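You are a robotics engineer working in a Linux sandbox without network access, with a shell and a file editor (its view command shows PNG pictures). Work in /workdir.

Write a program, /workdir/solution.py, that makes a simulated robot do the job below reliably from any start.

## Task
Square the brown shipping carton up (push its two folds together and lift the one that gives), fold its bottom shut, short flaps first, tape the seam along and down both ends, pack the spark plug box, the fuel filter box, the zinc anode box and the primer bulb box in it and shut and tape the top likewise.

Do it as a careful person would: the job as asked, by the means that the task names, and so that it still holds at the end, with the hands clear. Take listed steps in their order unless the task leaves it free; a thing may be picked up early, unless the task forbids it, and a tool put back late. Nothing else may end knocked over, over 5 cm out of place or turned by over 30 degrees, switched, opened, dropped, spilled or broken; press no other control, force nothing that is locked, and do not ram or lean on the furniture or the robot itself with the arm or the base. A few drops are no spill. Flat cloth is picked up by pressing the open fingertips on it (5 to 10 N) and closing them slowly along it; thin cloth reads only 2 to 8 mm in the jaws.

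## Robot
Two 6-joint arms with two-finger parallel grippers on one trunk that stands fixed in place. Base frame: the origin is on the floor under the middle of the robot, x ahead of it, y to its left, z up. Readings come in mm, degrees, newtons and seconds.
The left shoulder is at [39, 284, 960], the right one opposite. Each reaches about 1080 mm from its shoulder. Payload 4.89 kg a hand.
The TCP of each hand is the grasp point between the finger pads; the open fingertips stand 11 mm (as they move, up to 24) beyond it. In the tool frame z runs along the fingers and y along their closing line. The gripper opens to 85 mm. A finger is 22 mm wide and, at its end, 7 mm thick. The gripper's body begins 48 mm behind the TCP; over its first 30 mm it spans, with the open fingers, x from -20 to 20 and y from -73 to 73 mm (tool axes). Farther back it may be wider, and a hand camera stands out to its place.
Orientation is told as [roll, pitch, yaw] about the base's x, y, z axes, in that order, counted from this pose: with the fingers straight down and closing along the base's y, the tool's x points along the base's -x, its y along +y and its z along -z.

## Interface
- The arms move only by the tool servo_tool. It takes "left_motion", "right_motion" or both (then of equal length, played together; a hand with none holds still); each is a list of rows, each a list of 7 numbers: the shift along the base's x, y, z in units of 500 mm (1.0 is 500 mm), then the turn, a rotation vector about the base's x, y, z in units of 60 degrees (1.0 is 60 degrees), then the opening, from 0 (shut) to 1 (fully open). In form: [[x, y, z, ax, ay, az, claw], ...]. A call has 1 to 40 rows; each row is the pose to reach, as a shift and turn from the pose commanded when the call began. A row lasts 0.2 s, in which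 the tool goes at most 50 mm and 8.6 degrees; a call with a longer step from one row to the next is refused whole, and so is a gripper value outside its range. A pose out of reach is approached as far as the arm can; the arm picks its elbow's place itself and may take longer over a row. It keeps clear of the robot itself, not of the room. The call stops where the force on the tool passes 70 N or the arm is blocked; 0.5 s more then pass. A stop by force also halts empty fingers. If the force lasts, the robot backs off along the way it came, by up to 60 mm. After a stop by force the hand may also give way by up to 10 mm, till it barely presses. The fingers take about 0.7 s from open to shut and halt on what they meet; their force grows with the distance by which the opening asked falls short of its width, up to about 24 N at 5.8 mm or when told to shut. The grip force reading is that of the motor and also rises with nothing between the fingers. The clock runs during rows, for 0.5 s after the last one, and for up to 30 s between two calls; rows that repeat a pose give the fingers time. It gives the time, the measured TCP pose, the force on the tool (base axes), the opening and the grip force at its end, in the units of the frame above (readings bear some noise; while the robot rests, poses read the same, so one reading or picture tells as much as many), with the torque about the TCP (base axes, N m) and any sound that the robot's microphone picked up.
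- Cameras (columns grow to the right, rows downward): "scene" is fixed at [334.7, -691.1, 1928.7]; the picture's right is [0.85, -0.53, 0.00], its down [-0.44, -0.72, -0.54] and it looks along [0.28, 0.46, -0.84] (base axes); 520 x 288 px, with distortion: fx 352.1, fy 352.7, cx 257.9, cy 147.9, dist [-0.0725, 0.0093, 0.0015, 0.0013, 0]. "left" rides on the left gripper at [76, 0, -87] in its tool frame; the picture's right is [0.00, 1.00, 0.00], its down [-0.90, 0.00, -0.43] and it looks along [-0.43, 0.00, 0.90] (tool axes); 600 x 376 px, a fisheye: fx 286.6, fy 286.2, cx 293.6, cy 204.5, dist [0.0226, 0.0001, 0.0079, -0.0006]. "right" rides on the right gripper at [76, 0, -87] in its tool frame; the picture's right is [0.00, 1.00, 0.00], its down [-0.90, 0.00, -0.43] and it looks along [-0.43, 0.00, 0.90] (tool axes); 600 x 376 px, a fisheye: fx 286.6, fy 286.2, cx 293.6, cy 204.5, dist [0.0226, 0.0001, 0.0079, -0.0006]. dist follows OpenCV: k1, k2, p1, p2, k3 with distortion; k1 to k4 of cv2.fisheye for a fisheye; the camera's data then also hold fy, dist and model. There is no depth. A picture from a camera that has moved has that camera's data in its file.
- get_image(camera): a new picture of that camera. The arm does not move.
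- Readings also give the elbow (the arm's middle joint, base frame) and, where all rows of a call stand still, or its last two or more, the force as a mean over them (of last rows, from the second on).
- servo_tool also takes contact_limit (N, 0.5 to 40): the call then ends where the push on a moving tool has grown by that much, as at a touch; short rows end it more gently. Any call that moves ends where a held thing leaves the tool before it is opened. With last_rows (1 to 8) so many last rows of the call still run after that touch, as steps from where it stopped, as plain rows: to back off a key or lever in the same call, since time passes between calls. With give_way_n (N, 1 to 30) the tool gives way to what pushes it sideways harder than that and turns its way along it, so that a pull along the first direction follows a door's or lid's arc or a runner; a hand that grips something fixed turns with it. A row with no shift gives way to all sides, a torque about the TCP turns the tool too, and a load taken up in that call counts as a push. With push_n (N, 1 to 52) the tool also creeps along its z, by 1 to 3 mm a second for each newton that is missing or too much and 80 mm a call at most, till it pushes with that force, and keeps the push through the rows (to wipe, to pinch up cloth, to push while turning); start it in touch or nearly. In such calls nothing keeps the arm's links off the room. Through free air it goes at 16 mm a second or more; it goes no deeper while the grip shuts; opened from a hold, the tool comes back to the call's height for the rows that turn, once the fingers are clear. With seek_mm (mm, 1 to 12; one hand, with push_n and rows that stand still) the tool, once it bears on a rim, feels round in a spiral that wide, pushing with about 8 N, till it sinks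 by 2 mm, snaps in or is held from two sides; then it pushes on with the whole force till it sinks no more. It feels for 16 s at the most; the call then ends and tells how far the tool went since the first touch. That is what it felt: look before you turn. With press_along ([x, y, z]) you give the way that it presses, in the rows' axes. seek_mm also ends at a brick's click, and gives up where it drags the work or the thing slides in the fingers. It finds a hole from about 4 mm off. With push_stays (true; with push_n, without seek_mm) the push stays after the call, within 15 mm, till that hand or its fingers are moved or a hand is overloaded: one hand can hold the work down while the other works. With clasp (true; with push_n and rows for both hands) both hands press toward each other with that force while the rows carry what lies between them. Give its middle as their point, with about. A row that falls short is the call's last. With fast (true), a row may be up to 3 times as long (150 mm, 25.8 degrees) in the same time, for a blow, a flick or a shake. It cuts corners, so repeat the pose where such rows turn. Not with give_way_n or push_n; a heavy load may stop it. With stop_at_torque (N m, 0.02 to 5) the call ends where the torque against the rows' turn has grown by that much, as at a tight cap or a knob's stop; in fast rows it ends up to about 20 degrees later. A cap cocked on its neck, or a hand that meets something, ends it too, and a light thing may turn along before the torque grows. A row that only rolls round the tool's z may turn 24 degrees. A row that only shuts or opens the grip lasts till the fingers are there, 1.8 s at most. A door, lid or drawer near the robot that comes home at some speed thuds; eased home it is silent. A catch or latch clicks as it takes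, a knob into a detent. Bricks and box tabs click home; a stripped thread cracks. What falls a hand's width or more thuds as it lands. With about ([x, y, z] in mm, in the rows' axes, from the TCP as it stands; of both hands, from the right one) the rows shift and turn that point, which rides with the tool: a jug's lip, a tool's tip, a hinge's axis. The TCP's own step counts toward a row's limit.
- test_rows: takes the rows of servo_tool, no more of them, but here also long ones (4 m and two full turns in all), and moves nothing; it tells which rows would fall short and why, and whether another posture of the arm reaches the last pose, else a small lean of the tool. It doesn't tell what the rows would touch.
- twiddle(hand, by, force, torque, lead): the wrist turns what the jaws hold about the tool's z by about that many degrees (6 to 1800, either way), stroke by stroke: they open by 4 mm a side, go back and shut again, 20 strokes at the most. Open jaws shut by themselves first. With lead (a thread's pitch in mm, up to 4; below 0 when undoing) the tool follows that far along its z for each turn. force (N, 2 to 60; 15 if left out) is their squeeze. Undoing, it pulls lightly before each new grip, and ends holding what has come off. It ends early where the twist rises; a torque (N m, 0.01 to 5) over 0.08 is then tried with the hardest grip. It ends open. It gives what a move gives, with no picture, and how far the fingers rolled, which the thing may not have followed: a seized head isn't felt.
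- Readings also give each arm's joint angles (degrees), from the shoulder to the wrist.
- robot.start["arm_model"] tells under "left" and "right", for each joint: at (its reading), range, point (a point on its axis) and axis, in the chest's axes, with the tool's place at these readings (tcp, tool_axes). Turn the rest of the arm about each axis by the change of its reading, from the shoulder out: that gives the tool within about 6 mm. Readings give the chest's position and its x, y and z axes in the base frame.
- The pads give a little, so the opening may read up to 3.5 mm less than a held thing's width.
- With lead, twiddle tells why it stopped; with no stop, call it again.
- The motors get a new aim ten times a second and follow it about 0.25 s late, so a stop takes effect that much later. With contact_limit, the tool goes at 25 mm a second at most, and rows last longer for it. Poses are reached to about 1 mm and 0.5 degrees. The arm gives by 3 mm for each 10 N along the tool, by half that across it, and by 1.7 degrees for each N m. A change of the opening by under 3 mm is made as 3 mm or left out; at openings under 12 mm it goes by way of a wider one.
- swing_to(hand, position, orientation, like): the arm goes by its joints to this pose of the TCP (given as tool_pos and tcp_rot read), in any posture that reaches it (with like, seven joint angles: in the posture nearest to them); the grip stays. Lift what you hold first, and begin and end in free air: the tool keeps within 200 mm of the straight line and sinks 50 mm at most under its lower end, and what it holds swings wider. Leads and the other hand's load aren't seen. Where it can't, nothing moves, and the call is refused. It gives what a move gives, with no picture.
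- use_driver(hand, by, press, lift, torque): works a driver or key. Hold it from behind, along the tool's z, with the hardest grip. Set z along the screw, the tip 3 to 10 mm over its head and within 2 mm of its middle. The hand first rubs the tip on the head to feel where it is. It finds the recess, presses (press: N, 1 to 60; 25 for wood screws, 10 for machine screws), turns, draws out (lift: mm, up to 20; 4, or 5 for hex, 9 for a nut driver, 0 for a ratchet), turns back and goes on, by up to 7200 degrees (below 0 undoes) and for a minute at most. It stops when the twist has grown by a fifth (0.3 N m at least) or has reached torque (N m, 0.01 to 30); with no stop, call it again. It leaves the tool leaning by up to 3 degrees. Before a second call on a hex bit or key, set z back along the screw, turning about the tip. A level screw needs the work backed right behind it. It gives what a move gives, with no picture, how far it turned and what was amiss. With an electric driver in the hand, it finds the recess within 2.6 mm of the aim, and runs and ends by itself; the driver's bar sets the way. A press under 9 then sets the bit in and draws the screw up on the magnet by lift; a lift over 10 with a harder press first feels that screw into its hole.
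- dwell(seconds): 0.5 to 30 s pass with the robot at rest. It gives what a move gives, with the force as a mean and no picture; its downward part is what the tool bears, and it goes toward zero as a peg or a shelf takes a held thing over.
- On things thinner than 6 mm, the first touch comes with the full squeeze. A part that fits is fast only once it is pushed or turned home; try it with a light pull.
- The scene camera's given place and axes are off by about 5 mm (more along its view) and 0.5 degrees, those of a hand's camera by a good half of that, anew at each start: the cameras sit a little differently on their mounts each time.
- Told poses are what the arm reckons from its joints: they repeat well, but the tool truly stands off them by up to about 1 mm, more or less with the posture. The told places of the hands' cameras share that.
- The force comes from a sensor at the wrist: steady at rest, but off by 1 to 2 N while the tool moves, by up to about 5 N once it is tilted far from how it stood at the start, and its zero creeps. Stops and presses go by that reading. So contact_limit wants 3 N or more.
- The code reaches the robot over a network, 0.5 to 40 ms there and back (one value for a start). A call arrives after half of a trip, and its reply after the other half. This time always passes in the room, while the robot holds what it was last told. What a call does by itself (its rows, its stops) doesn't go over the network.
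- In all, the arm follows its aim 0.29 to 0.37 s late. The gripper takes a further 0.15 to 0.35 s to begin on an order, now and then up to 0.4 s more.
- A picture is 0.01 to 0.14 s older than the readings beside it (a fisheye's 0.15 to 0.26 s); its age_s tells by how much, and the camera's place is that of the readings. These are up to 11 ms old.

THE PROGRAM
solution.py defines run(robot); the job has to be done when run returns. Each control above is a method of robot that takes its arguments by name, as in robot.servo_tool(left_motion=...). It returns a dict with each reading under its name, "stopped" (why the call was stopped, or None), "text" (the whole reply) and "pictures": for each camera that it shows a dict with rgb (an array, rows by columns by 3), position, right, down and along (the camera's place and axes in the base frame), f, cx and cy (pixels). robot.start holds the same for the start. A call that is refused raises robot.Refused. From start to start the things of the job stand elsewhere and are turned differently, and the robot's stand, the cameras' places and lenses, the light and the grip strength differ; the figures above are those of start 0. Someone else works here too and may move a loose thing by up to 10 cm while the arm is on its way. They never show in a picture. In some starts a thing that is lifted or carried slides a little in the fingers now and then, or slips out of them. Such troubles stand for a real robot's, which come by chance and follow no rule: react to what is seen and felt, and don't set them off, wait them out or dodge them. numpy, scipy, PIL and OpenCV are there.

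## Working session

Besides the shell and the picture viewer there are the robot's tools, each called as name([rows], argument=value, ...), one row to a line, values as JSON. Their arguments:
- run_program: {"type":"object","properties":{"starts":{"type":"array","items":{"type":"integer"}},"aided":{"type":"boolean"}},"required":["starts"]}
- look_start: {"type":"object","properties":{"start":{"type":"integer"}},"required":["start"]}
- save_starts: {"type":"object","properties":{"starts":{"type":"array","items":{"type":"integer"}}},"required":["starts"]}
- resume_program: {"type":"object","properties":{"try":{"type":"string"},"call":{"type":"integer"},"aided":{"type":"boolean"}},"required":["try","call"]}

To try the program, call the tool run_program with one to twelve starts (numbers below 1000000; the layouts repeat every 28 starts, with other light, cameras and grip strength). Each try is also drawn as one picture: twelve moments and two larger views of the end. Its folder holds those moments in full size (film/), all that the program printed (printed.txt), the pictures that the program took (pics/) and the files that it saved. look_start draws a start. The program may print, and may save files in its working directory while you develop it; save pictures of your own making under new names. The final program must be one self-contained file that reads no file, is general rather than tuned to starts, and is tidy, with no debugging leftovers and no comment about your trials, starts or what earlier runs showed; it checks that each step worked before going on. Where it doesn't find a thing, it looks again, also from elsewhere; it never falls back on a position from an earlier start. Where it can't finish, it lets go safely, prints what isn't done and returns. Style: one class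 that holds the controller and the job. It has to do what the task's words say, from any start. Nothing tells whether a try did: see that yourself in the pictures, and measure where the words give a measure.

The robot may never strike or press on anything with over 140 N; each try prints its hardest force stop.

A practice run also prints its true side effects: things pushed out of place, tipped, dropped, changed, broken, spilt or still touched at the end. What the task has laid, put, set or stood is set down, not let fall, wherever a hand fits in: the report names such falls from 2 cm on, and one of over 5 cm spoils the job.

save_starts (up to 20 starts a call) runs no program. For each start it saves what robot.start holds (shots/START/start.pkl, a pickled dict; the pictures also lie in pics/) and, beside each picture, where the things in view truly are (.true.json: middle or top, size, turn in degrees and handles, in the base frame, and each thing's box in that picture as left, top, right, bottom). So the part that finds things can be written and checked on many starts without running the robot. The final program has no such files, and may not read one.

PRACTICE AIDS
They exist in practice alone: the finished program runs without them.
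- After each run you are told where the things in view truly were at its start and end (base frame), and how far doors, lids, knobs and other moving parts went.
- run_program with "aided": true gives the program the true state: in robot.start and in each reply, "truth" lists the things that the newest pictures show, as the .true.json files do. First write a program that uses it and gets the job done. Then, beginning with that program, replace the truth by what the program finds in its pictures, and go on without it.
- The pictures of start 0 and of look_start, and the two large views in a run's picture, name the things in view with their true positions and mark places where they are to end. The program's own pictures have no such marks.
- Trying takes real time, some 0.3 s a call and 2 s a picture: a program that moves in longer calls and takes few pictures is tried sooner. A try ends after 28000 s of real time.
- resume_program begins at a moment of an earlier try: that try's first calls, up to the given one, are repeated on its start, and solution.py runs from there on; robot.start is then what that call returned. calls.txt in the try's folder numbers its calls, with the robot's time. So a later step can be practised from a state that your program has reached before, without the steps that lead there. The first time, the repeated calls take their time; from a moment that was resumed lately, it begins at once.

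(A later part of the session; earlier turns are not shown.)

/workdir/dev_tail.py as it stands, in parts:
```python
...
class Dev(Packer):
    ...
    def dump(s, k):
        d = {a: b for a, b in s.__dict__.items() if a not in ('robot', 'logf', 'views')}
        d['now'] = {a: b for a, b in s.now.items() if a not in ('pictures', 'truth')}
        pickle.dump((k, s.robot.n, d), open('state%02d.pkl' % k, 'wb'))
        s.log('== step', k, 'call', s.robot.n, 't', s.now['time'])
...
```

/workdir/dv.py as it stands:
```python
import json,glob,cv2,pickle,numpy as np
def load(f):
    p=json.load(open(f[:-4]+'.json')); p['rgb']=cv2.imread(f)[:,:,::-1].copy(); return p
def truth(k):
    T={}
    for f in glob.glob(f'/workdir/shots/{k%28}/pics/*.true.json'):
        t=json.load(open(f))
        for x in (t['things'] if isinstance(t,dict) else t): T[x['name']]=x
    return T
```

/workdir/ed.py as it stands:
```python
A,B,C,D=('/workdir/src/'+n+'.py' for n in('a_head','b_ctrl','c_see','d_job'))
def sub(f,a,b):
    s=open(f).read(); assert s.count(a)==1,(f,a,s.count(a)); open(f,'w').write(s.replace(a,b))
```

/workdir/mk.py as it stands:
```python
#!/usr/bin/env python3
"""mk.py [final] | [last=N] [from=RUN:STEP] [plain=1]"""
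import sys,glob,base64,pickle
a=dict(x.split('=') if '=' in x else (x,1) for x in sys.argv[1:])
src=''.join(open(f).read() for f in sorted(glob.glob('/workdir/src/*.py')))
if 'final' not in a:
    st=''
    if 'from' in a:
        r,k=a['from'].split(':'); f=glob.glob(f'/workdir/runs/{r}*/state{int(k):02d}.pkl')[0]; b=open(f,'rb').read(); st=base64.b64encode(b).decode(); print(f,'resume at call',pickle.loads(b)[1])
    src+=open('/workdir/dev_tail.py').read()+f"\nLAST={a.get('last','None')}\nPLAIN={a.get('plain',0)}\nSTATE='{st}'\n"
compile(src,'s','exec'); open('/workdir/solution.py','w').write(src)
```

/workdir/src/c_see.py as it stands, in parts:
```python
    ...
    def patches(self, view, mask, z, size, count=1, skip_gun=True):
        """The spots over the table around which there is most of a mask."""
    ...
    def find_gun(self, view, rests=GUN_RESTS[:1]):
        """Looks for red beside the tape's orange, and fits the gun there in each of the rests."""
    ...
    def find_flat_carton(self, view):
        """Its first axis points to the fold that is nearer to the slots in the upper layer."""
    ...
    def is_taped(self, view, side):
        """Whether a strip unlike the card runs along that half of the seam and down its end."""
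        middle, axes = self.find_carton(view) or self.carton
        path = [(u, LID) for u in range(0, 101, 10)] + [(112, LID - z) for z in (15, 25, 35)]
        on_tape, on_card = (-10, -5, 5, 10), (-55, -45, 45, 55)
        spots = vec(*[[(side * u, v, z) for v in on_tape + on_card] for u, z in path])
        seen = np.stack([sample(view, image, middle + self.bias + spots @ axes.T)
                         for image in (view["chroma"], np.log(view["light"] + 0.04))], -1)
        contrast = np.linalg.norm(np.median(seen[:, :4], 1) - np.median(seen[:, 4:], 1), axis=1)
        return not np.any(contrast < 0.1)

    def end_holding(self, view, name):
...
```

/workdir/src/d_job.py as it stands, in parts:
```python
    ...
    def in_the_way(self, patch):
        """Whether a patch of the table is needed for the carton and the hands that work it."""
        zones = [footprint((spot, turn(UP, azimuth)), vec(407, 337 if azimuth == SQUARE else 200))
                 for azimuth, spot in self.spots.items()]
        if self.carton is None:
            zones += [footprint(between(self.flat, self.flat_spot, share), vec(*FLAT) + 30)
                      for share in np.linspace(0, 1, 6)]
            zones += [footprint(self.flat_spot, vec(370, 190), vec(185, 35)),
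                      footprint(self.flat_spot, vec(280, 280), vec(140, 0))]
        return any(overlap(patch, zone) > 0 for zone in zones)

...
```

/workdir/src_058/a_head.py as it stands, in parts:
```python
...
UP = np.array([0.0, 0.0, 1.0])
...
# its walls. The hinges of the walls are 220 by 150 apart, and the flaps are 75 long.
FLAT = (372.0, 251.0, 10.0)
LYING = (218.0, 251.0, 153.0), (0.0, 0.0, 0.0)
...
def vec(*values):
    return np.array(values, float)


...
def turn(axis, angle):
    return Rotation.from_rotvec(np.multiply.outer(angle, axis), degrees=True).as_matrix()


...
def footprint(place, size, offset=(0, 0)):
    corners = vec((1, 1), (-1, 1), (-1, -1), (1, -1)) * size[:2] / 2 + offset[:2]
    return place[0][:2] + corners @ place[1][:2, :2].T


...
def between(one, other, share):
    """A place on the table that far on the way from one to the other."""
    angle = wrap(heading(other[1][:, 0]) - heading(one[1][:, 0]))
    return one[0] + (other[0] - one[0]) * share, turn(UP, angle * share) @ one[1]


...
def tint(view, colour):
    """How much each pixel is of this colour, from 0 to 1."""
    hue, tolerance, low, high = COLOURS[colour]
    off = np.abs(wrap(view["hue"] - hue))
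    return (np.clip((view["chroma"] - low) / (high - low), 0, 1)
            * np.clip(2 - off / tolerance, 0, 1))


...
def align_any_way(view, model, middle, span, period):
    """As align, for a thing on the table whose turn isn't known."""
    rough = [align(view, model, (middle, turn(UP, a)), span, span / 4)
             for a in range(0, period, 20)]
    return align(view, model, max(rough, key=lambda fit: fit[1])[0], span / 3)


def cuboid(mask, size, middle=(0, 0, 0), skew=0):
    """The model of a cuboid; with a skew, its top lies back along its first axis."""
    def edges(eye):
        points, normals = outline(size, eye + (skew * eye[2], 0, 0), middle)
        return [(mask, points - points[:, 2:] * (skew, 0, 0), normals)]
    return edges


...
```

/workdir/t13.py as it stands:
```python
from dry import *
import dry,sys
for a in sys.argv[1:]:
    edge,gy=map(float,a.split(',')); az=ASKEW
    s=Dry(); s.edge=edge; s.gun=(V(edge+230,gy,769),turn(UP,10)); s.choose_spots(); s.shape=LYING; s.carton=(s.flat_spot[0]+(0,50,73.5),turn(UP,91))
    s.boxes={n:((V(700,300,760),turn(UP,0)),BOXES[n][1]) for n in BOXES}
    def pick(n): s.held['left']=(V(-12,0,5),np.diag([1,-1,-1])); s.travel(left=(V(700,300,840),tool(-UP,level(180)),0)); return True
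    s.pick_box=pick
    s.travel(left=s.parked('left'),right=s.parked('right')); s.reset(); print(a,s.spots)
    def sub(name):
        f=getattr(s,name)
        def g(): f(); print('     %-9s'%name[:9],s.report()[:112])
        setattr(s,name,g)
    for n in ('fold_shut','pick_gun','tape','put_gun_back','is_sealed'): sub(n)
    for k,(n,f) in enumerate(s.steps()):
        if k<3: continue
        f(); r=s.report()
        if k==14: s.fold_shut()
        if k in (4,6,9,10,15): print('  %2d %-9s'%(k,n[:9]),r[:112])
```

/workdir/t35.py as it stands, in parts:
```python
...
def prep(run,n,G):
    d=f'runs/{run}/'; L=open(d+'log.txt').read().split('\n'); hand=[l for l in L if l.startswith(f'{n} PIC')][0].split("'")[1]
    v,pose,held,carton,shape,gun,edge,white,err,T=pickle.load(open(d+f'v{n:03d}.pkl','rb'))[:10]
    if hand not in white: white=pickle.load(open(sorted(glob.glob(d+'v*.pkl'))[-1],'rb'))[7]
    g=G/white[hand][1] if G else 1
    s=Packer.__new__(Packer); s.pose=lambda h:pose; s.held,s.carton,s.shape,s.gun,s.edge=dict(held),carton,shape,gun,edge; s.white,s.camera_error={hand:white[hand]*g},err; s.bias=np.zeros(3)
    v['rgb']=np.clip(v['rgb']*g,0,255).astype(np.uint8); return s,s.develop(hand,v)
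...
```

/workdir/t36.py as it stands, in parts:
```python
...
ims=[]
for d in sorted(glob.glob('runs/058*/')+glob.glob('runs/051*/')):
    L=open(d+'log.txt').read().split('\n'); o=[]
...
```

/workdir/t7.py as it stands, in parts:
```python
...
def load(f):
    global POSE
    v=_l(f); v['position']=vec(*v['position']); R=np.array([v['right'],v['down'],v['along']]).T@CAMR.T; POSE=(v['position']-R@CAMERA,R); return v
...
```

```bash
cd /workdir && cat t35.py; grep -n -B1 -A2 "^   flat" runs/058_start4/log.txt | head -30; ls runs | tail -40; cat dev_tail.py | head -90
```

```text
from off import *
import sys
def prep(run,n,G):
    d=f'runs/{run}/'; L=open(d+'log.txt').read().split('\n'); hand=[l for l in L if l.startswith(f'{n} PIC')][0].split("'")[1]
    v,pose,held,carton,shape,gun,edge,white,err,T=pickle.load(open(d+f'v{n:03d}.pkl','rb'))[:10]
    if hand not in white: white=pickle.load(open(sorted(glob.glob(d+'v*.pkl'))[-1],'rb'))[7]
    g=G/white[hand][1] if G else 1
    s=Packer.__new__(Packer); s.pose=lambda h:pose; s.held,s.carton,s.shape,s.gun,s.edge=dict(held),carton,shape,gun,edge; s.white,s.camera_error={hand:white[hand]*g},err; s.bias=np.zeros(3)
    v['rgb']=np.clip(v['rgb']*g,0,255).astype(np.uint8); return s,s.develop(hand,v)
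if __name__=='__main__':
  rows=[]
  for a in sys.argv[1:]:
    run,n,col=a.split(':'); r=[]
    for G in (0,190):
        s,v=prep(run,int(n),G); r+=[v['rgb'][...,::-1],np.dstack([tint(v,col)*255]*3).astype(np.uint8)]
    rows.append(np.hstack([r[0],r[2],r[3]]))
  cv2.imwrite('o.png',np.vstack(rows))
5-3 PIC ['right'] survey:643>search:633
6:   flat (array([ 840.7, -353.2,  745. ]), np.float64(52.2))  None None W- B-,-0,-,0 T-,-,-,-
7-== step 1 call 3 t 2.3
8--- make room for the carton
--
108-70 PIC ['right'] lay_ready:828>search:633
109:   flat (array([ 840.5, -353.9,  745. ]), np.float64(51.8)) 890,-297,742 -129.0 0 W2 B0,-0,0,0 T0,-,0,-
110-71 t150 drag:714>travel:446 L 852,-159,836 F -0.9,-1.6,1.7 g0 R 818,-542,836 F 0.1,0.6,0.6 g0 | 890,-297,742 -129.0 0 W2 B0,-0,0,0 T0,-,0,0  
111-72 t153 lay_ready:843>drag:716 L 852,-159,780 F -0.6,-1.3,2.0 g0 R 818,-542,780 F -0.1,0.7,0.5 g0 | 890,-297,742 -129.0 0 W2 B0,-0,0,0 T0,-,0,0  
--
121-82 PIC ['right'] lay_ready:828>search:633
122:   flat (array([ 746.7, -197.9,  745. ]), np.float64(90.5)) 890,-297,742 -129.0 0 W2 B0,-0,-0,0 T0,-,0,0
123-83 t180 square_up:870>travel:446 L 745,14,824 F -0.6,-0.8,0.1 g0 R 749,-397,826 F -0.5,0.2,1.2 g24 | 890,-297,742 -129.0 0 W2 B0,-0,-0,0 T0,-,0,0  
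124-84 t181 go:1424>square_up:871 L 745,14,787 F 0.1,-1.1,0.4 g0 R 749,-396,791 F -0.4,0.1,0.5 g24 | 890,-297,742 -129.0 0 W2 B0,-0,-0,0 T0,-,0,0  
051_start7
051_start8
052_start290
052_start291
052_start292
052_start294
052_start295
052_start296
052_start297
052_start298
052_start299
052_start302
052_start304
052_start305
053_start297
053_start302
054_start297
055_start297
056_start302
057_start302
058_start22
058_start26
058_start27
058_start297
058_start302
058_start4
059_start420
059_start421
059_start422
059_start423
059_start424
059_start425
059_start426
059_start427
059_start428
059_start429
059_start430
059_start431
060_start422
061_start422


# ---- dev only
import pickle, base64, traceback, time as _time
np.set_printoptions(precision=1, suppress=True, linewidth=200)
class Counting:
    def __init__(s, robot, n): s.r = robot; s.n = n; s.start = robot.start; s.Refused = robot.Refused
    def __getattr__(s, name):
        f = getattr(s.r, name)
        def call(**kw):
            o = f(**kw); s.n += 1
            return o
        return call
class Dev(Packer):
    def __init__(s, robot):
        s.truth = {}; s.logf = open('log.txt', 'w')
        Packer.__init__(s, robot); s.see_truth(robot.start)
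    def see_truth(s, o):
        t = o.get('truth')
        if t:
            for x in (t['things'] if isinstance(t, dict) else t): s.truth[x['name']] = x
    def log(s, *a): print(*a, file=s.logf, flush=True)
    def ang(s):
        g = lambda n: f"{s.truth['brown shipping carton '+n]['now']:.0f}" if 'brown shipping carton '+n in s.truth else '-'
        c = s.truth.get('brown shipping carton', {})
        return ','.join('%.0f' % v for v in c.get('centre', [])) + f" {c.get('yaw')} {c.get('tilt')} W" + g('left wall') + ' B' + ','.join(g(a+' bottom flap') for a in ('left','right','front','back')) + ' T' + ','.join(g(a+' top flap') for a in ('left','right','front','back'))
    def note(s, o):
        Packer.note(s, o); s.see_truth(o)
        fr = [f.name + ':%d' % f.lineno for f in traceback.extract_stack() if f.filename.endswith('solution.py') and f.name not in ('note','send','move','run','<lambda>','nudge','work','attempt','<module>')]
        f = lambda v, k=0: ','.join(f'{a:.{k}f}' for a in v)
        extra = ' '.join(l for l in o['text'].split('\n') if l.startswith('heard'))
        if o.get('pictures') and 'look' in fr[-1]: s.log(s.robot.n, 'PIC', list(o['pictures']), '>'.join(fr[-3:-1]))
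        else: s.log(s.robot.n, 't%.0f' % o['time'], '>'.join(fr[-2:]), *[f"{h[0].upper()} {f(o[h+'_tool_pos'])} F {f(o[h+'_ft_force'],1)} g{o[h+'_grip_width']:.0f}" for h in HANDS], '|', s.ang() if s.truth else '', extra, ('STOP ' + o['stopped'][:70]) if o.get('stopped') else '')
        return o
    def develop(s, hand, view):
        pickle.dump((dict(view), s.pose(hand), s.held, s.carton, s.shape, s.gun, s.edge, s.white, s.camera_error, dict(s.truth)), open('v%03d.pkl' % s.robot.n, 'wb'))
        return Packer.develop(s, hand, view)
    def find_carton(s, view):
        r = Packer.find_carton(s, view); s.log('   carton', None if r is None else (r[0], round(heading(r[1][:, 0]), 1)), 'expected', s.carton[0], s.ang()); return r
    def find_flat_carton(s, view):
        r = Packer.find_flat_carton(s, view); s.log('   flat', None if r is None else (r[0], round(heading(r[1][:, 0]), 1)), s.ang()); return r
    def find_box(s, view, name):
        r = Packer.find_box(s, view, name); t = s.truth.get(name, {}); s.log('   ', name, None if r is None else (r[0][0], round(heading(r[0][1][:, 0]), 1), r[1]), t.get('centre'), t.get('yaw')); return r
    def check_gun(s):
        r = Packer.check_gun(s); a = angle_between(s.held['right'][1], within(s.gun_grasp(s.gun, 0), s.gun)[1]); p = outside(s.pose('right'), s.held['right']); t = s.truth.get('red tape gun', {})
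        s.log('   gun', r, 'angle %.1f' % a, 'middle', p[0], 'tilt %.1f' % np.degrees(np.arccos(p[1][2, 2])), t.get('centre'), t.get('tilt')); return r
    def attempt(s, name, step):
        def logged():
            try: step()
            except Exception as e: s.log('!! call', s.robot.n, name, repr(e)[:200]); raise
        return Packer.attempt(name, logged)
    def roll(s, *spots):
        r = Packer.roll(s, *spots); p = within(s.carton, outside(outside(s.pose('right'), s.held['right']), (ROLLER, np.eye(3))))[0] - (0, 0, LID)
        zero = [np.interp(spots[-1][3], SLANTS, part) for part in np.transpose(s.unloaded)]
        s.log('   roll', vec(*spots[-1]), 'at', p, 'pe', s.path_error, 'F', (s.force('right') - zero) @ s.carton[1]); return r
    def is_taped(s, view, side):
        r = Packer.is_taped(s, view, side); s.log('   taped', side, r); return r
    def dump(s, k):
        d = {a: b for a, b in s.__dict__.items() if a not in ('robot', 'logf', 'views')}
        d['now'] = {a: b for a, b in s.now.items() if a not in ('pictures', 'truth')}
        pickle.dump((k, s.robot.n, d), open('state%02d.pkl' % k, 'wb'))
        s.log('== step', k, 'call', s.robot.n, 't', s.now['time'])
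    def steps(s):
        def wrapped(k, name, step):
            def go():
                if k not in s.dumped: s.dump(k); s.dumped.add(k)
                s.log('--', name); step()
            return name, go
        s.dumped = set(); all_ = Packer.steps(s)
        return [wrapped(k, *st) for k, st in enumerate(all_)][s.first:LAST]
def run(robot):
    k, n, d = pickle.loads(base64.b64decode(STATE)) if STATE else (0, 0, {})
    r = Counting(robot, n); r.start = {**d.get('now', {}), **robot.start}
    s = Dev(r); now = s.now; s.__dict__.update(d); s.now = now; s.first = k
    try:
        if hasattr(s, 'work') and not PLAIN: s.work()
        else:
            for name, step in s.steps(): step()
        s.dump(LAST or 99)
    except Exception as e:
        s.log(traceback.format_exc()); print('FAILED', repr(e), 'call', r.n)
    print('calls', r.n, 't', s.now['time'], s.ang())
```

```bash
cd /workdir && cat > t37.py <<'E'
from t35 import *
import collections
sizes=[(372,251,10),(368,250,10),(365,249,10),(362,249,10),(365,247,8)]
R=collections.defaultdict(list)
for d in sorted(glob.glob('runs/058*/')+glob.glob('runs/051*/')):
    L=open(d+'log.txt').read().split('\n')
    for i,l in enumerate(L):
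        if ' PIC ' in l and L[i+1].startswith('   flat'):
            n=int(l.split()[0])
            T=pickle.load(open(d+f'v{n:03d}.pkl','rb'))[9]
            s,v=prep(d[5:-1],n,0); b=tint(v,'brown')
            if s.gun is None: s.gun=s.find_gun(v)
            sp=next(s.patches(v,b,745,260))
            p0=s.find_flat_carton(v)
            for z in sizes:
                p,f=align_any_way(v,cuboid(b,z),sp,40,180)
                off=(p[0]-p0[0])@p0[1]
                R[z].append((f,off[0],off[1],n>5))
for z,r in R.items():
    r=np.array(r); print(z,len(r),'found min %.2f p10 %.2f med %.2f'%(r[:,0].min(),np.percentile(r[:,0],10),np.median(r[:,0])),'off',r[:,1:3].mean(0).round(1),r[:,1:3].std(0).round(1))
E
time python3 t37.py
```

```text
Traceback (most recent call last):
  File "/workdir/t37.py", line 17, in <module>
    off=(p[0]-p0[0])@p0[1]
              ~~^^^
TypeError: 'NoneType' object is not subscriptable

real	0m16.583s
user	0m16.717s
sys	0m0.064s
```

```bash
cd /workdir && cat > t37.py <<'E'
from t35 import *
import collections
sizes=[(372,251,10),(368,250,10),(365,249,10),(362,249,10),(365,247,8)]
R=collections.defaultdict(list)
for d in sorted(glob.glob('runs/058*/')+glob.glob('runs/051*/')):
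    L=open(d+'log.txt').read().split('\n')
    for i,l in enumerate(L):
        if ' PIC ' in l and L[i+1].startswith('   flat'):
            n=int(l.split()[0])
            T=pickle.load(open(d+f'v{n:03d}.pkl','rb'))[9]['brown shipping carton']
            s,v=prep(d[5:-1],n,0); b=tint(v,'brown')
            if s.gun is None: s.gun=s.find_gun(v)
            sp=next(s.patches(v,b,745,260))
            for z in sizes:
                p,f=align_any_way(v,cuboid(b,z),sp,40,180)
                off=(p[0]-T['centre'])@turn(UP,T['yaw'])
                R[z].append((f,off[0],off[1],n>5))
for z,r in R.items():
    r=np.array(r); ok=np.linalg.norm(r[:,1:3]-np.median(r[:,1:3],0),axis=1)<15
    print(z,len(r),ok.sum(),'found min %.2f p10 %.2f med %.2f'%(r[:,0].min(),np.percentile(r[:,0],10),np.median(r[:,0])),'off',r[ok,1:3].mean(0).round(1),r[ok,1:3].std(0).round(1))
pickle.dump(dict(R),open('/tmp/R.pkl','wb'))
E
time python3 t37.py; python3 -c "
import pickle,numpy as np
np.set_printoptions(precision=2,suppress=True,linewidth=200)
R=pickle.load(open('/tmp/R.pkl','rb')); print(np.hstack([np.array(r)[:,:3] for r in R.values()])[:25])"
```

```text
Traceback (most recent call last):
  File "/workdir/t37.py", line 10, in <module>
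    T=pickle.load(open(d+f'v{n:03d}.pkl','rb'))[9]['brown shipping carton']
      ~~~~~~~~~~~~~~~~~~~~~~~~~~~~~~~~~~~~~~~~~~~~^^^^^^^^^^^^^^^^^^^^^^^^^
KeyError: 'brown shipping carton'

real	0m8.551s
user	0m8.705s
sys	0m0.048s
Traceback (most recent call last):
  File "<string>", line 4, in <module>
    R=pickle.load(open('/tmp/R.pkl','rb')); print(np.hstack([np.array(r)[:,:3] for r in R.values()])[:25])
                  ~~~~^^^^^^^^^^^^^^^^^^^
FileNotFoundError: [Errno 2] No such file or directory: '/tmp/R.pkl'
```

```bash
cd /workdir && sed -i "s/\[9\]\['brown shipping carton'\]/[9].get('brown shipping carton',{'centre':[0,0,0],'yaw':0})/" t37.py && time python3 t37.py; python3 -c "
import pickle,numpy as np
np.set_printoptions(precision=2,suppress=True,linewidth=200)
R=pickle.load(open('/tmp/R.pkl','rb')); print(np.hstack([np.array(r)[:,:3] for r in R.values()])[:25])"
```

```text
(372, 251, 10) 44 36 found min 0.63 p10 0.73 med 0.82 off [77.7 -1.1] [3.2 2. ]
(368, 250, 10) 44 36 found min 0.81 p10 0.89 med 0.96 off [76.5 -1.2] [1.8 2. ]
(365, 249, 10) 44 36 found min 0.89 p10 0.98 med 0.99 off [76.5 -1.4] [1.9 1.9]
(362, 249, 10) 44 36 found min 0.98 p10 1.00 med 1.00 off [76.4 -1.4] [1.9 2. ]
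(365, 247, 8) 44 36 found min 0.86 p10 0.86 med 0.99 off [76.4 -1.8] [1.8 1.9]
[[   0.75   81.53   -2.32    0.93   77.13   -2.26    1.     77.3    -2.64    1.     77.18   -2.63    1.     76.86   -2.55]
 [   0.7    80.24   -1.67    0.95   76.57   -2.11    0.98   76.54   -2.25    1.     76.43   -2.24    0.98   76.44   -2.57]
 [   0.73   72.87   -2.49    0.93   76.36   -2.68    0.98   76.36   -3.03    1.     76.34   -3.03    0.98   76.35   -3.26]
 [   0.93   73.02    2.39    0.99   73.02    2.49    1.     73.36    2.35    1.     73.36    2.35    1.     72.82    1.82]
 [   0.83   72.12   -0.66    0.98   71.59   -0.66    0.99   71.55   -1.01    1.     71.35   -0.7     0.99   71.69   -0.9 ]
 [   0.82   72.27   -2.4     0.98   72.63   -2.45    0.98   72.59   -2.59    1.     72.6    -2.42    0.99   72.63   -2.67]
 [   0.73   83.46   -2.76    0.88   78.67   -2.89    0.98   78.72   -2.81    1.     78.5    -2.77    1.     78.06   -3.3 ]
 [   0.81   77.55   -3.7     0.98   77.08   -3.5     0.99   76.97   -3.63    1.     77.25   -3.82    0.99   77.27   -4.15]
 [   0.86   77.8    -5.5     0.99   77.65   -6.17    1.     77.78   -5.92    1.     77.67   -6.22    0.86   77.98   -7.37]
 [   0.73  820.28 -310.39    0.9   821.92 -306.24    0.96  821.57 -306.24    1.    821.63 -306.18    0.99  821.39 -305.69]
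 [   0.77   78.95    0.03    0.9    77.88    0.08    0.98   77.67    0.05    1.     77.52   -0.01    0.99   77.62   -0.48]
 [   0.86    7.99 -114.7     1.      7.9  -115.1     1.      8.08 -114.71    1.      7.75 -114.96    0.86    8.35 -115.77]
 [   0.81   78.61   -4.5     0.9    77.88   -4.63    1.     77.8    -4.46    1.     77.91   -4.61    1.     77.77   -4.46]
 [   0.83   77.32   -4.71    0.93   76.59   -4.4     0.99   77.     -4.65    1.     76.68   -4.64    0.99   77.     -4.78]
 [   0.63   81.34   -2.34    0.93   77.81   -3.07    0.98   77.81   -3.07    1.     77.5    -3.08    0.99   77.64   -3.28]
 [   0.88   77.42   -1.41    1.     76.83   -1.33    1.     77.15   -1.34    1.     76.58   -1.35    1.     77.15   -1.69]
 [   0.83   78.8     0.42    0.9    77.43    0.39    1.     77.13    0.18    1.     77.27   -0.07    1.     76.69   -0.34]
 [   0.85   76.85    0.65    0.98   76.97    0.2     0.99   76.62   -0.01    1.     76.93   -0.05    0.86   76.64   -0.76]
 [   0.86   76.81    0.09    1.     76.63   -0.25    1.     76.9    -0.26    1.     76.9    -0.28    0.86   76.58   -1.44]
 [   0.85   75.43    1.91    0.98   74.54    1.79    0.99   74.88    1.61    0.98   74.56    1.5     0.98   74.57    1.  ]
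 [   0.88   74.28    2.29    0.98   74.11    2.22    1.     73.81    1.86    1.     73.8     1.87    0.86   73.92    0.96]
 [   0.83   74.68    2.33    0.98   74.46    2.31    0.99   74.46    1.96    1.     74.44    1.98    0.86   74.54    1.46]
 [   0.79   78.14   -0.58    0.96   77.38   -0.28    1.     77.39   -0.49    1.     77.37   -0.8     1.     77.07   -1.02]
 [   0.83   77.17   -0.02    0.98   76.48    0.07    0.99   76.28   -0.37    1.     76.14   -0.38    1.     76.6    -0.81]
 [   0.82   77.67   -1.09    0.95   77.34   -0.88    0.99   77.34   -0.88    1.     77.21   -0.89    0.99   77.08   -1.27]]
real	0m40.808s
user	0m40.909s
sys	0m0.072s
```

```bash
cd /workdir && cat fin.py; cat t34.py; cat leaf.py
```

```text
"""offline views of final-build runs: F=Fin('052_start297'); v=F.view(130)"""
from off import *
from dv import load
CAMR=np.array([[0,1,0],[-.9026,0,-.4304],[-.4304,0,.9026]]).T
class Fin(Packer):
    def __init__(s,run):
        s.files={int(f.split('/')[-1][:3]):f for f in sorted(glob.glob(f'/workdir/runs/{run}/pics/*.png')) if '000_' not in f}
        s.foot={h:vec(60,420*k,960) for h,k in HANDS.items()}; s.white={}; s.camera_error={}; s.bias=np.zeros(3); s.gun=None
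        for h in HANDS:
            v=s.view(min(n for n,f in s.files.items() if h in f))
            if h=='left': s.edge=s.find_table_edge(v)
        s.gun=s.find_gun(v); s.choose_spots()
    def view(s,n):
        f=s.files[n]; v=load(f); v['position']=vec(*v['position']); R=np.array([v['right'],v['down'],v['along']]).T@CAMR.T; P=(v['position']-R@CAMERA,R)
        s.pose=lambda h:P
        return s.develop('left' if 'left' in f else 'right',v)
"""exposure stress test on dev views: t34.py GAIN RUN..."""
from off import *
import sys,os,collections
G=float(sys.argv[1]); rng=np.random.default_rng(0); cnt=collections.Counter()
def prep(d,n,hand,g,st):
    v,pose,held,carton,shape,gun,edge,white,err,T=pickle.load(open(d+f'v{n:03d}.pkl','rb'))[:10]
    s=Packer.__new__(Packer); s.pose=lambda h:pose; s.held,s.carton,s.shape,s.gun,s.edge=dict(held),carton,shape,gun,edge; s.white,s.camera_error=st; s.bias=np.zeros(3)
    v['rgb']=np.clip(v['rgb']*g+rng.normal(0,1 if g!=1 else 0,v['rgb'].shape),0,255).astype(np.uint8); v=s.develop(hand,v); s.look=lambda h:v
    return s,v
def act(s,v,who,nxt):
    if 'check_gun' in who:
        sp=vec(*re.search(r'\[(.*?)\]',L[i-1])[1].split())[[0,1,3]] if L[i-1].startswith('   roll') else (-145,15,20)
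        P=s.gun_at(*sp)[:2]; s.pose=lambda h:P
        return outside(s.held['right'],(ROLLER,np.eye(3))) if Packer.check_gun(s) else None
    if 'is_sealed' in who: return s.carton if s.is_taped(v,np.sign((v['position']-s.carton[0])@s.carton[1][:,0])) else None
    if 'go>survey' in who: return (vec(s.find_table_edge(v),0,0),np.eye(3))
    if 'pick_gun' in who or 'survey>search' in who: return s.find_gun(v)
    if nxt.startswith('   flat'): return s.find_flat_carton(v)
    if nxt.startswith('   carton'): return s.find_carton(v)
    for b in BOXES:
        if b in nxt: r=s.find_box(v,b); return r and r[0]
    return 0
for a in sys.argv[2:]:
  for d in sorted(glob.glob(f'runs/{a}*/')):
    L=open(d+'log.txt').read().split('\n'); st=[({},{}),({},{})]; gain={}
    for i,l in enumerate(L):
        if ' PIC ' not in l: continue
        n=int(l.split()[0]); hand='left' if "'left'" in l else 'right'; who=re.sub(r':\d+','',l.split()[-1])
        s,v=prep(d,n,hand,1,st[0]); r0=act(s,v,who,L[i+1]); gain.setdefault(hand,G/s.white[hand][1])
        s,v=prep(d,n,hand,gain[hand],st[1]); r=act(s,v,who,L[i+1]); cnt[who]+=1
        if r0 is None or r is None:
            if r is None: print(d[5:-1],n,who,L[i+1][:22],'was',r0 is not None,'LOST',flush=True)
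        elif r0:
            e=np.linalg.norm(r[0]-r0[0]); an=abs(wrap(heading(r[1][:,0])-heading(r0[1][:,0]),180))
            if e>3.5 or an>3: print(d[5:-1],n,who,L[i+1][:22],'off %.1f %.1f'%(e,an),flush=True)
print(sum(cnt.values()))
"""offline leaflet pose in runs: python3 leaf.py RUN..."""
from off import *
from dv import load
import sys,os
from scipy.optimize import minimize
def face(k):
    u,t=np.meshgrid(np.arange(-204,205,k),np.arange(0.02,0.99,k/297))
    return np.stack([u,-94+t*142,t*265],-1)
def grey(v,sig):
    g=v['rgb'].astype(float); return cv2.GaussianBlur(np.log(g[...,2]+10),(0,0),sig), cv2.dilate((g.max(2)<0.3*np.percentile(g.max(2),70)).astype(np.uint8),np.ones((7,7))).astype(float)
def ld(f):
    v=load(f); v['position']=vec(*v['position']); return v
def grab(v,g,p,F):
    W=vec(p[0],p[1],740)+F@turn(UP,p[2]).T; a=sample(v,g[0],W); a[sample(v,g[1],W)>0.1]=np.nan; return a
TEX={}
for k,sig in ((24,3),(8,1)):
    vs=[ld(f'runs/059_start422/pics/{n:03d}_right.png') for n in (3,39,55)]
    TEX[k]=np.nanmean([(lambda a:a-np.nanmedian(a))(grab(v,grey(v,sig),(1073,-277,-96),face(k))) for v in vs],0)
def ncc(a,b):
    m=np.isfinite(a)&np.isfinite(b)
    if m.mean()<0.25: return -1
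    a=a[m]-a[m].mean(); b=b[m]-b[m].mean(); return a@b/np.sqrt(a@a*(b@b)+1e-9)*min(1,m.mean()/0.5)**0.5
def fit(v,p0=None):
    g=grey(v,3); F=face(24)
    c=[(x,y,a) for x in range(960,1300,25) for y in range(-520,200,25) for a in (-110,-95,-80)] if p0 is None else [p0+(dx,dy,0) for dx in range(-75,76,25) for dy in range(-75,76,25)]
    c=sorted(c,key=lambda p:-ncc(grab(v,g,p,F),TEX[24]))[:4]; best=[]
    g2=grey(v,1); F2=face(8)
    for p in c:
        p=vec(*p)
        for gg,FF,k,st in ((g,F,24,15),(g2,F2,8,5)):
            r=minimize(lambda p:-ncc(grab(v,gg,p,FF),TEX[k]),p,method='Nelder-Mead',options=dict(initial_simplex=[p,p+(st,0,0),p+(0,st,0),p+(0,0,st/3)],xatol=.5,fatol=1e-3)); p=r.x
        best.append((-r.fun,p))
    return max(best,key=lambda b:b[0])
if __name__=='__main__':
  R={}
  for a in sys.argv[1:]:
    for d in sorted(glob.glob(f'runs/{a}*/')):
        fs=[f for f in sorted(glob.glob(d+'pics/*_right.png')) if '000_' not in f]
        vs=[v for v in map(ld,fs) if v['position'][2]>1250]
        if not vs: continue
        f0,p0=max((fit(v) for v in vs[:2]),key=lambda b:b[0]); f1,p1=max((fit(v,p0) for v in vs[-3:]),key=lambda b:b[0])
        st=int(d[:-1].split('start')[1]); print(st%28,os.path.basename(d[:-1]),p0.round(),round(f0,2),'moved',(p1-p0).round(),round(f1,2),flush=True)
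```

```bash
cd /workdir && cat > /tmp/e.py <<'E'
import sys; sys.path.insert(0,'/workdir')
from ed import *
sub(A,"FLAT = (372.0, 251.0, 10.0)","FLAT = (362.0, 249.0, 10.0)")
sub(D,"""            zones += [footprint(between(self.flat, self.flat_spot, share), vec(*FLAT) + 30)
""","""            zones += [footprint(between(self.flat, self.flat_spot, share), FLAT + vec(40, 32, 0))
""")
sub(C,"""        return not np.any(contrast < 0.1)
""","""        bare = contrast < 0.1
        return bare.sum() < 4 and not bare[-3:].any()
""")
sub(C,'''        """Whether a strip unlike the card runs along that half of the seam and down its end."""
''','''        """Whether a strip unlike the card runs along that half of the seam, where glare may hide
        it in places, and down its end."""
''')
E
python3 /tmp/e.py && cat off.py | head -20 && python3 t34.py 190 058_start4 058_start22 2>&1 | tail; awk 'length>100' src/*.py
```

```text
"""offline helper: from off import *; s,v,T=view('032',80)"""
import glob,pickle,numpy as np
exec(''.join(open(f).read() for f in sorted(glob.glob('/workdir/src/*.py'))))
np.set_printoptions(precision=1,suppress=True,linewidth=200)
CAL={}
def view(run,n):
    v,pose,held,carton,shape,gun,edge,white,aside,T=pickle.load(open(glob.glob(f'/workdir/runs/{run}*/v{n:03d}.pkl')[0],'rb'))[:10]
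    s=Packer.__new__(Packer); s.pose=lambda h:pose; s.held,s.carton,s.shape,s.gun,s.edge,s.white,s.camera_error=held,carton,shape,gun,edge,white,{h:e for h,e in aside.items() if np.ndim(e)}; s.camera_error.update(CAL); s.bias=np.zeros(3)
    hand='left' if np.any([abs(0)]) else None
    line=[l for l in open(glob.glob(f'/workdir/runs/{run}*/log.txt')[0]) if l.startswith(f'{n} PIC')][0]
    return s,s.develop('left' if "'left'" in line else 'right',v),T
def draw(v,model,place,k=2,img=None):
    im=cv2.resize((v['rgb'] if img is None else np.dstack([img*255]*3).astype(np.uint8))[:,:,::-1],None,fx=k,fy=k,interpolation=cv2.INTER_CUBIC)
    for m,p,n in model((v['position']-place[0])@place[1]):
        for q in project(v,place[0]+p@place[1].T): cv2.circle(im,(int((q[0]+.5)*k),int((q[1]+.5)*k)),1,(0,255,0),-1)
    return im
058_start22 25 find_boxes>search     spark plug box (ar was True LOST
84
```

```bash
cd /workdir && python3 t13.py 640,-560 2>&1 | tail -3; ./mk.py final && cp solution.py final_062.py && cp -r src src_062 && wc -l solution.py
```

```text
     is_sealed clr 144 w3 w2 is_se:1294       L 151 is_se:1294  R 93 is_se:1294   roll 149 r is_se:1294  sing 52 l is_se:1294  
     fold_shut clr 40 w3 w2 fold_:1051        L 175 locat:906   R 78 fold_:1043   roll 129 r locat:906   sing 77 l fold_:1037  
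  15 clear the clr 160 w3 fin <lamb:1339      L 203 <lamb:1339  R 165 <lamb:1339  roll 17 l <lamb:1339   sing 79 l <lamb:1339  
1366 solution.py
```

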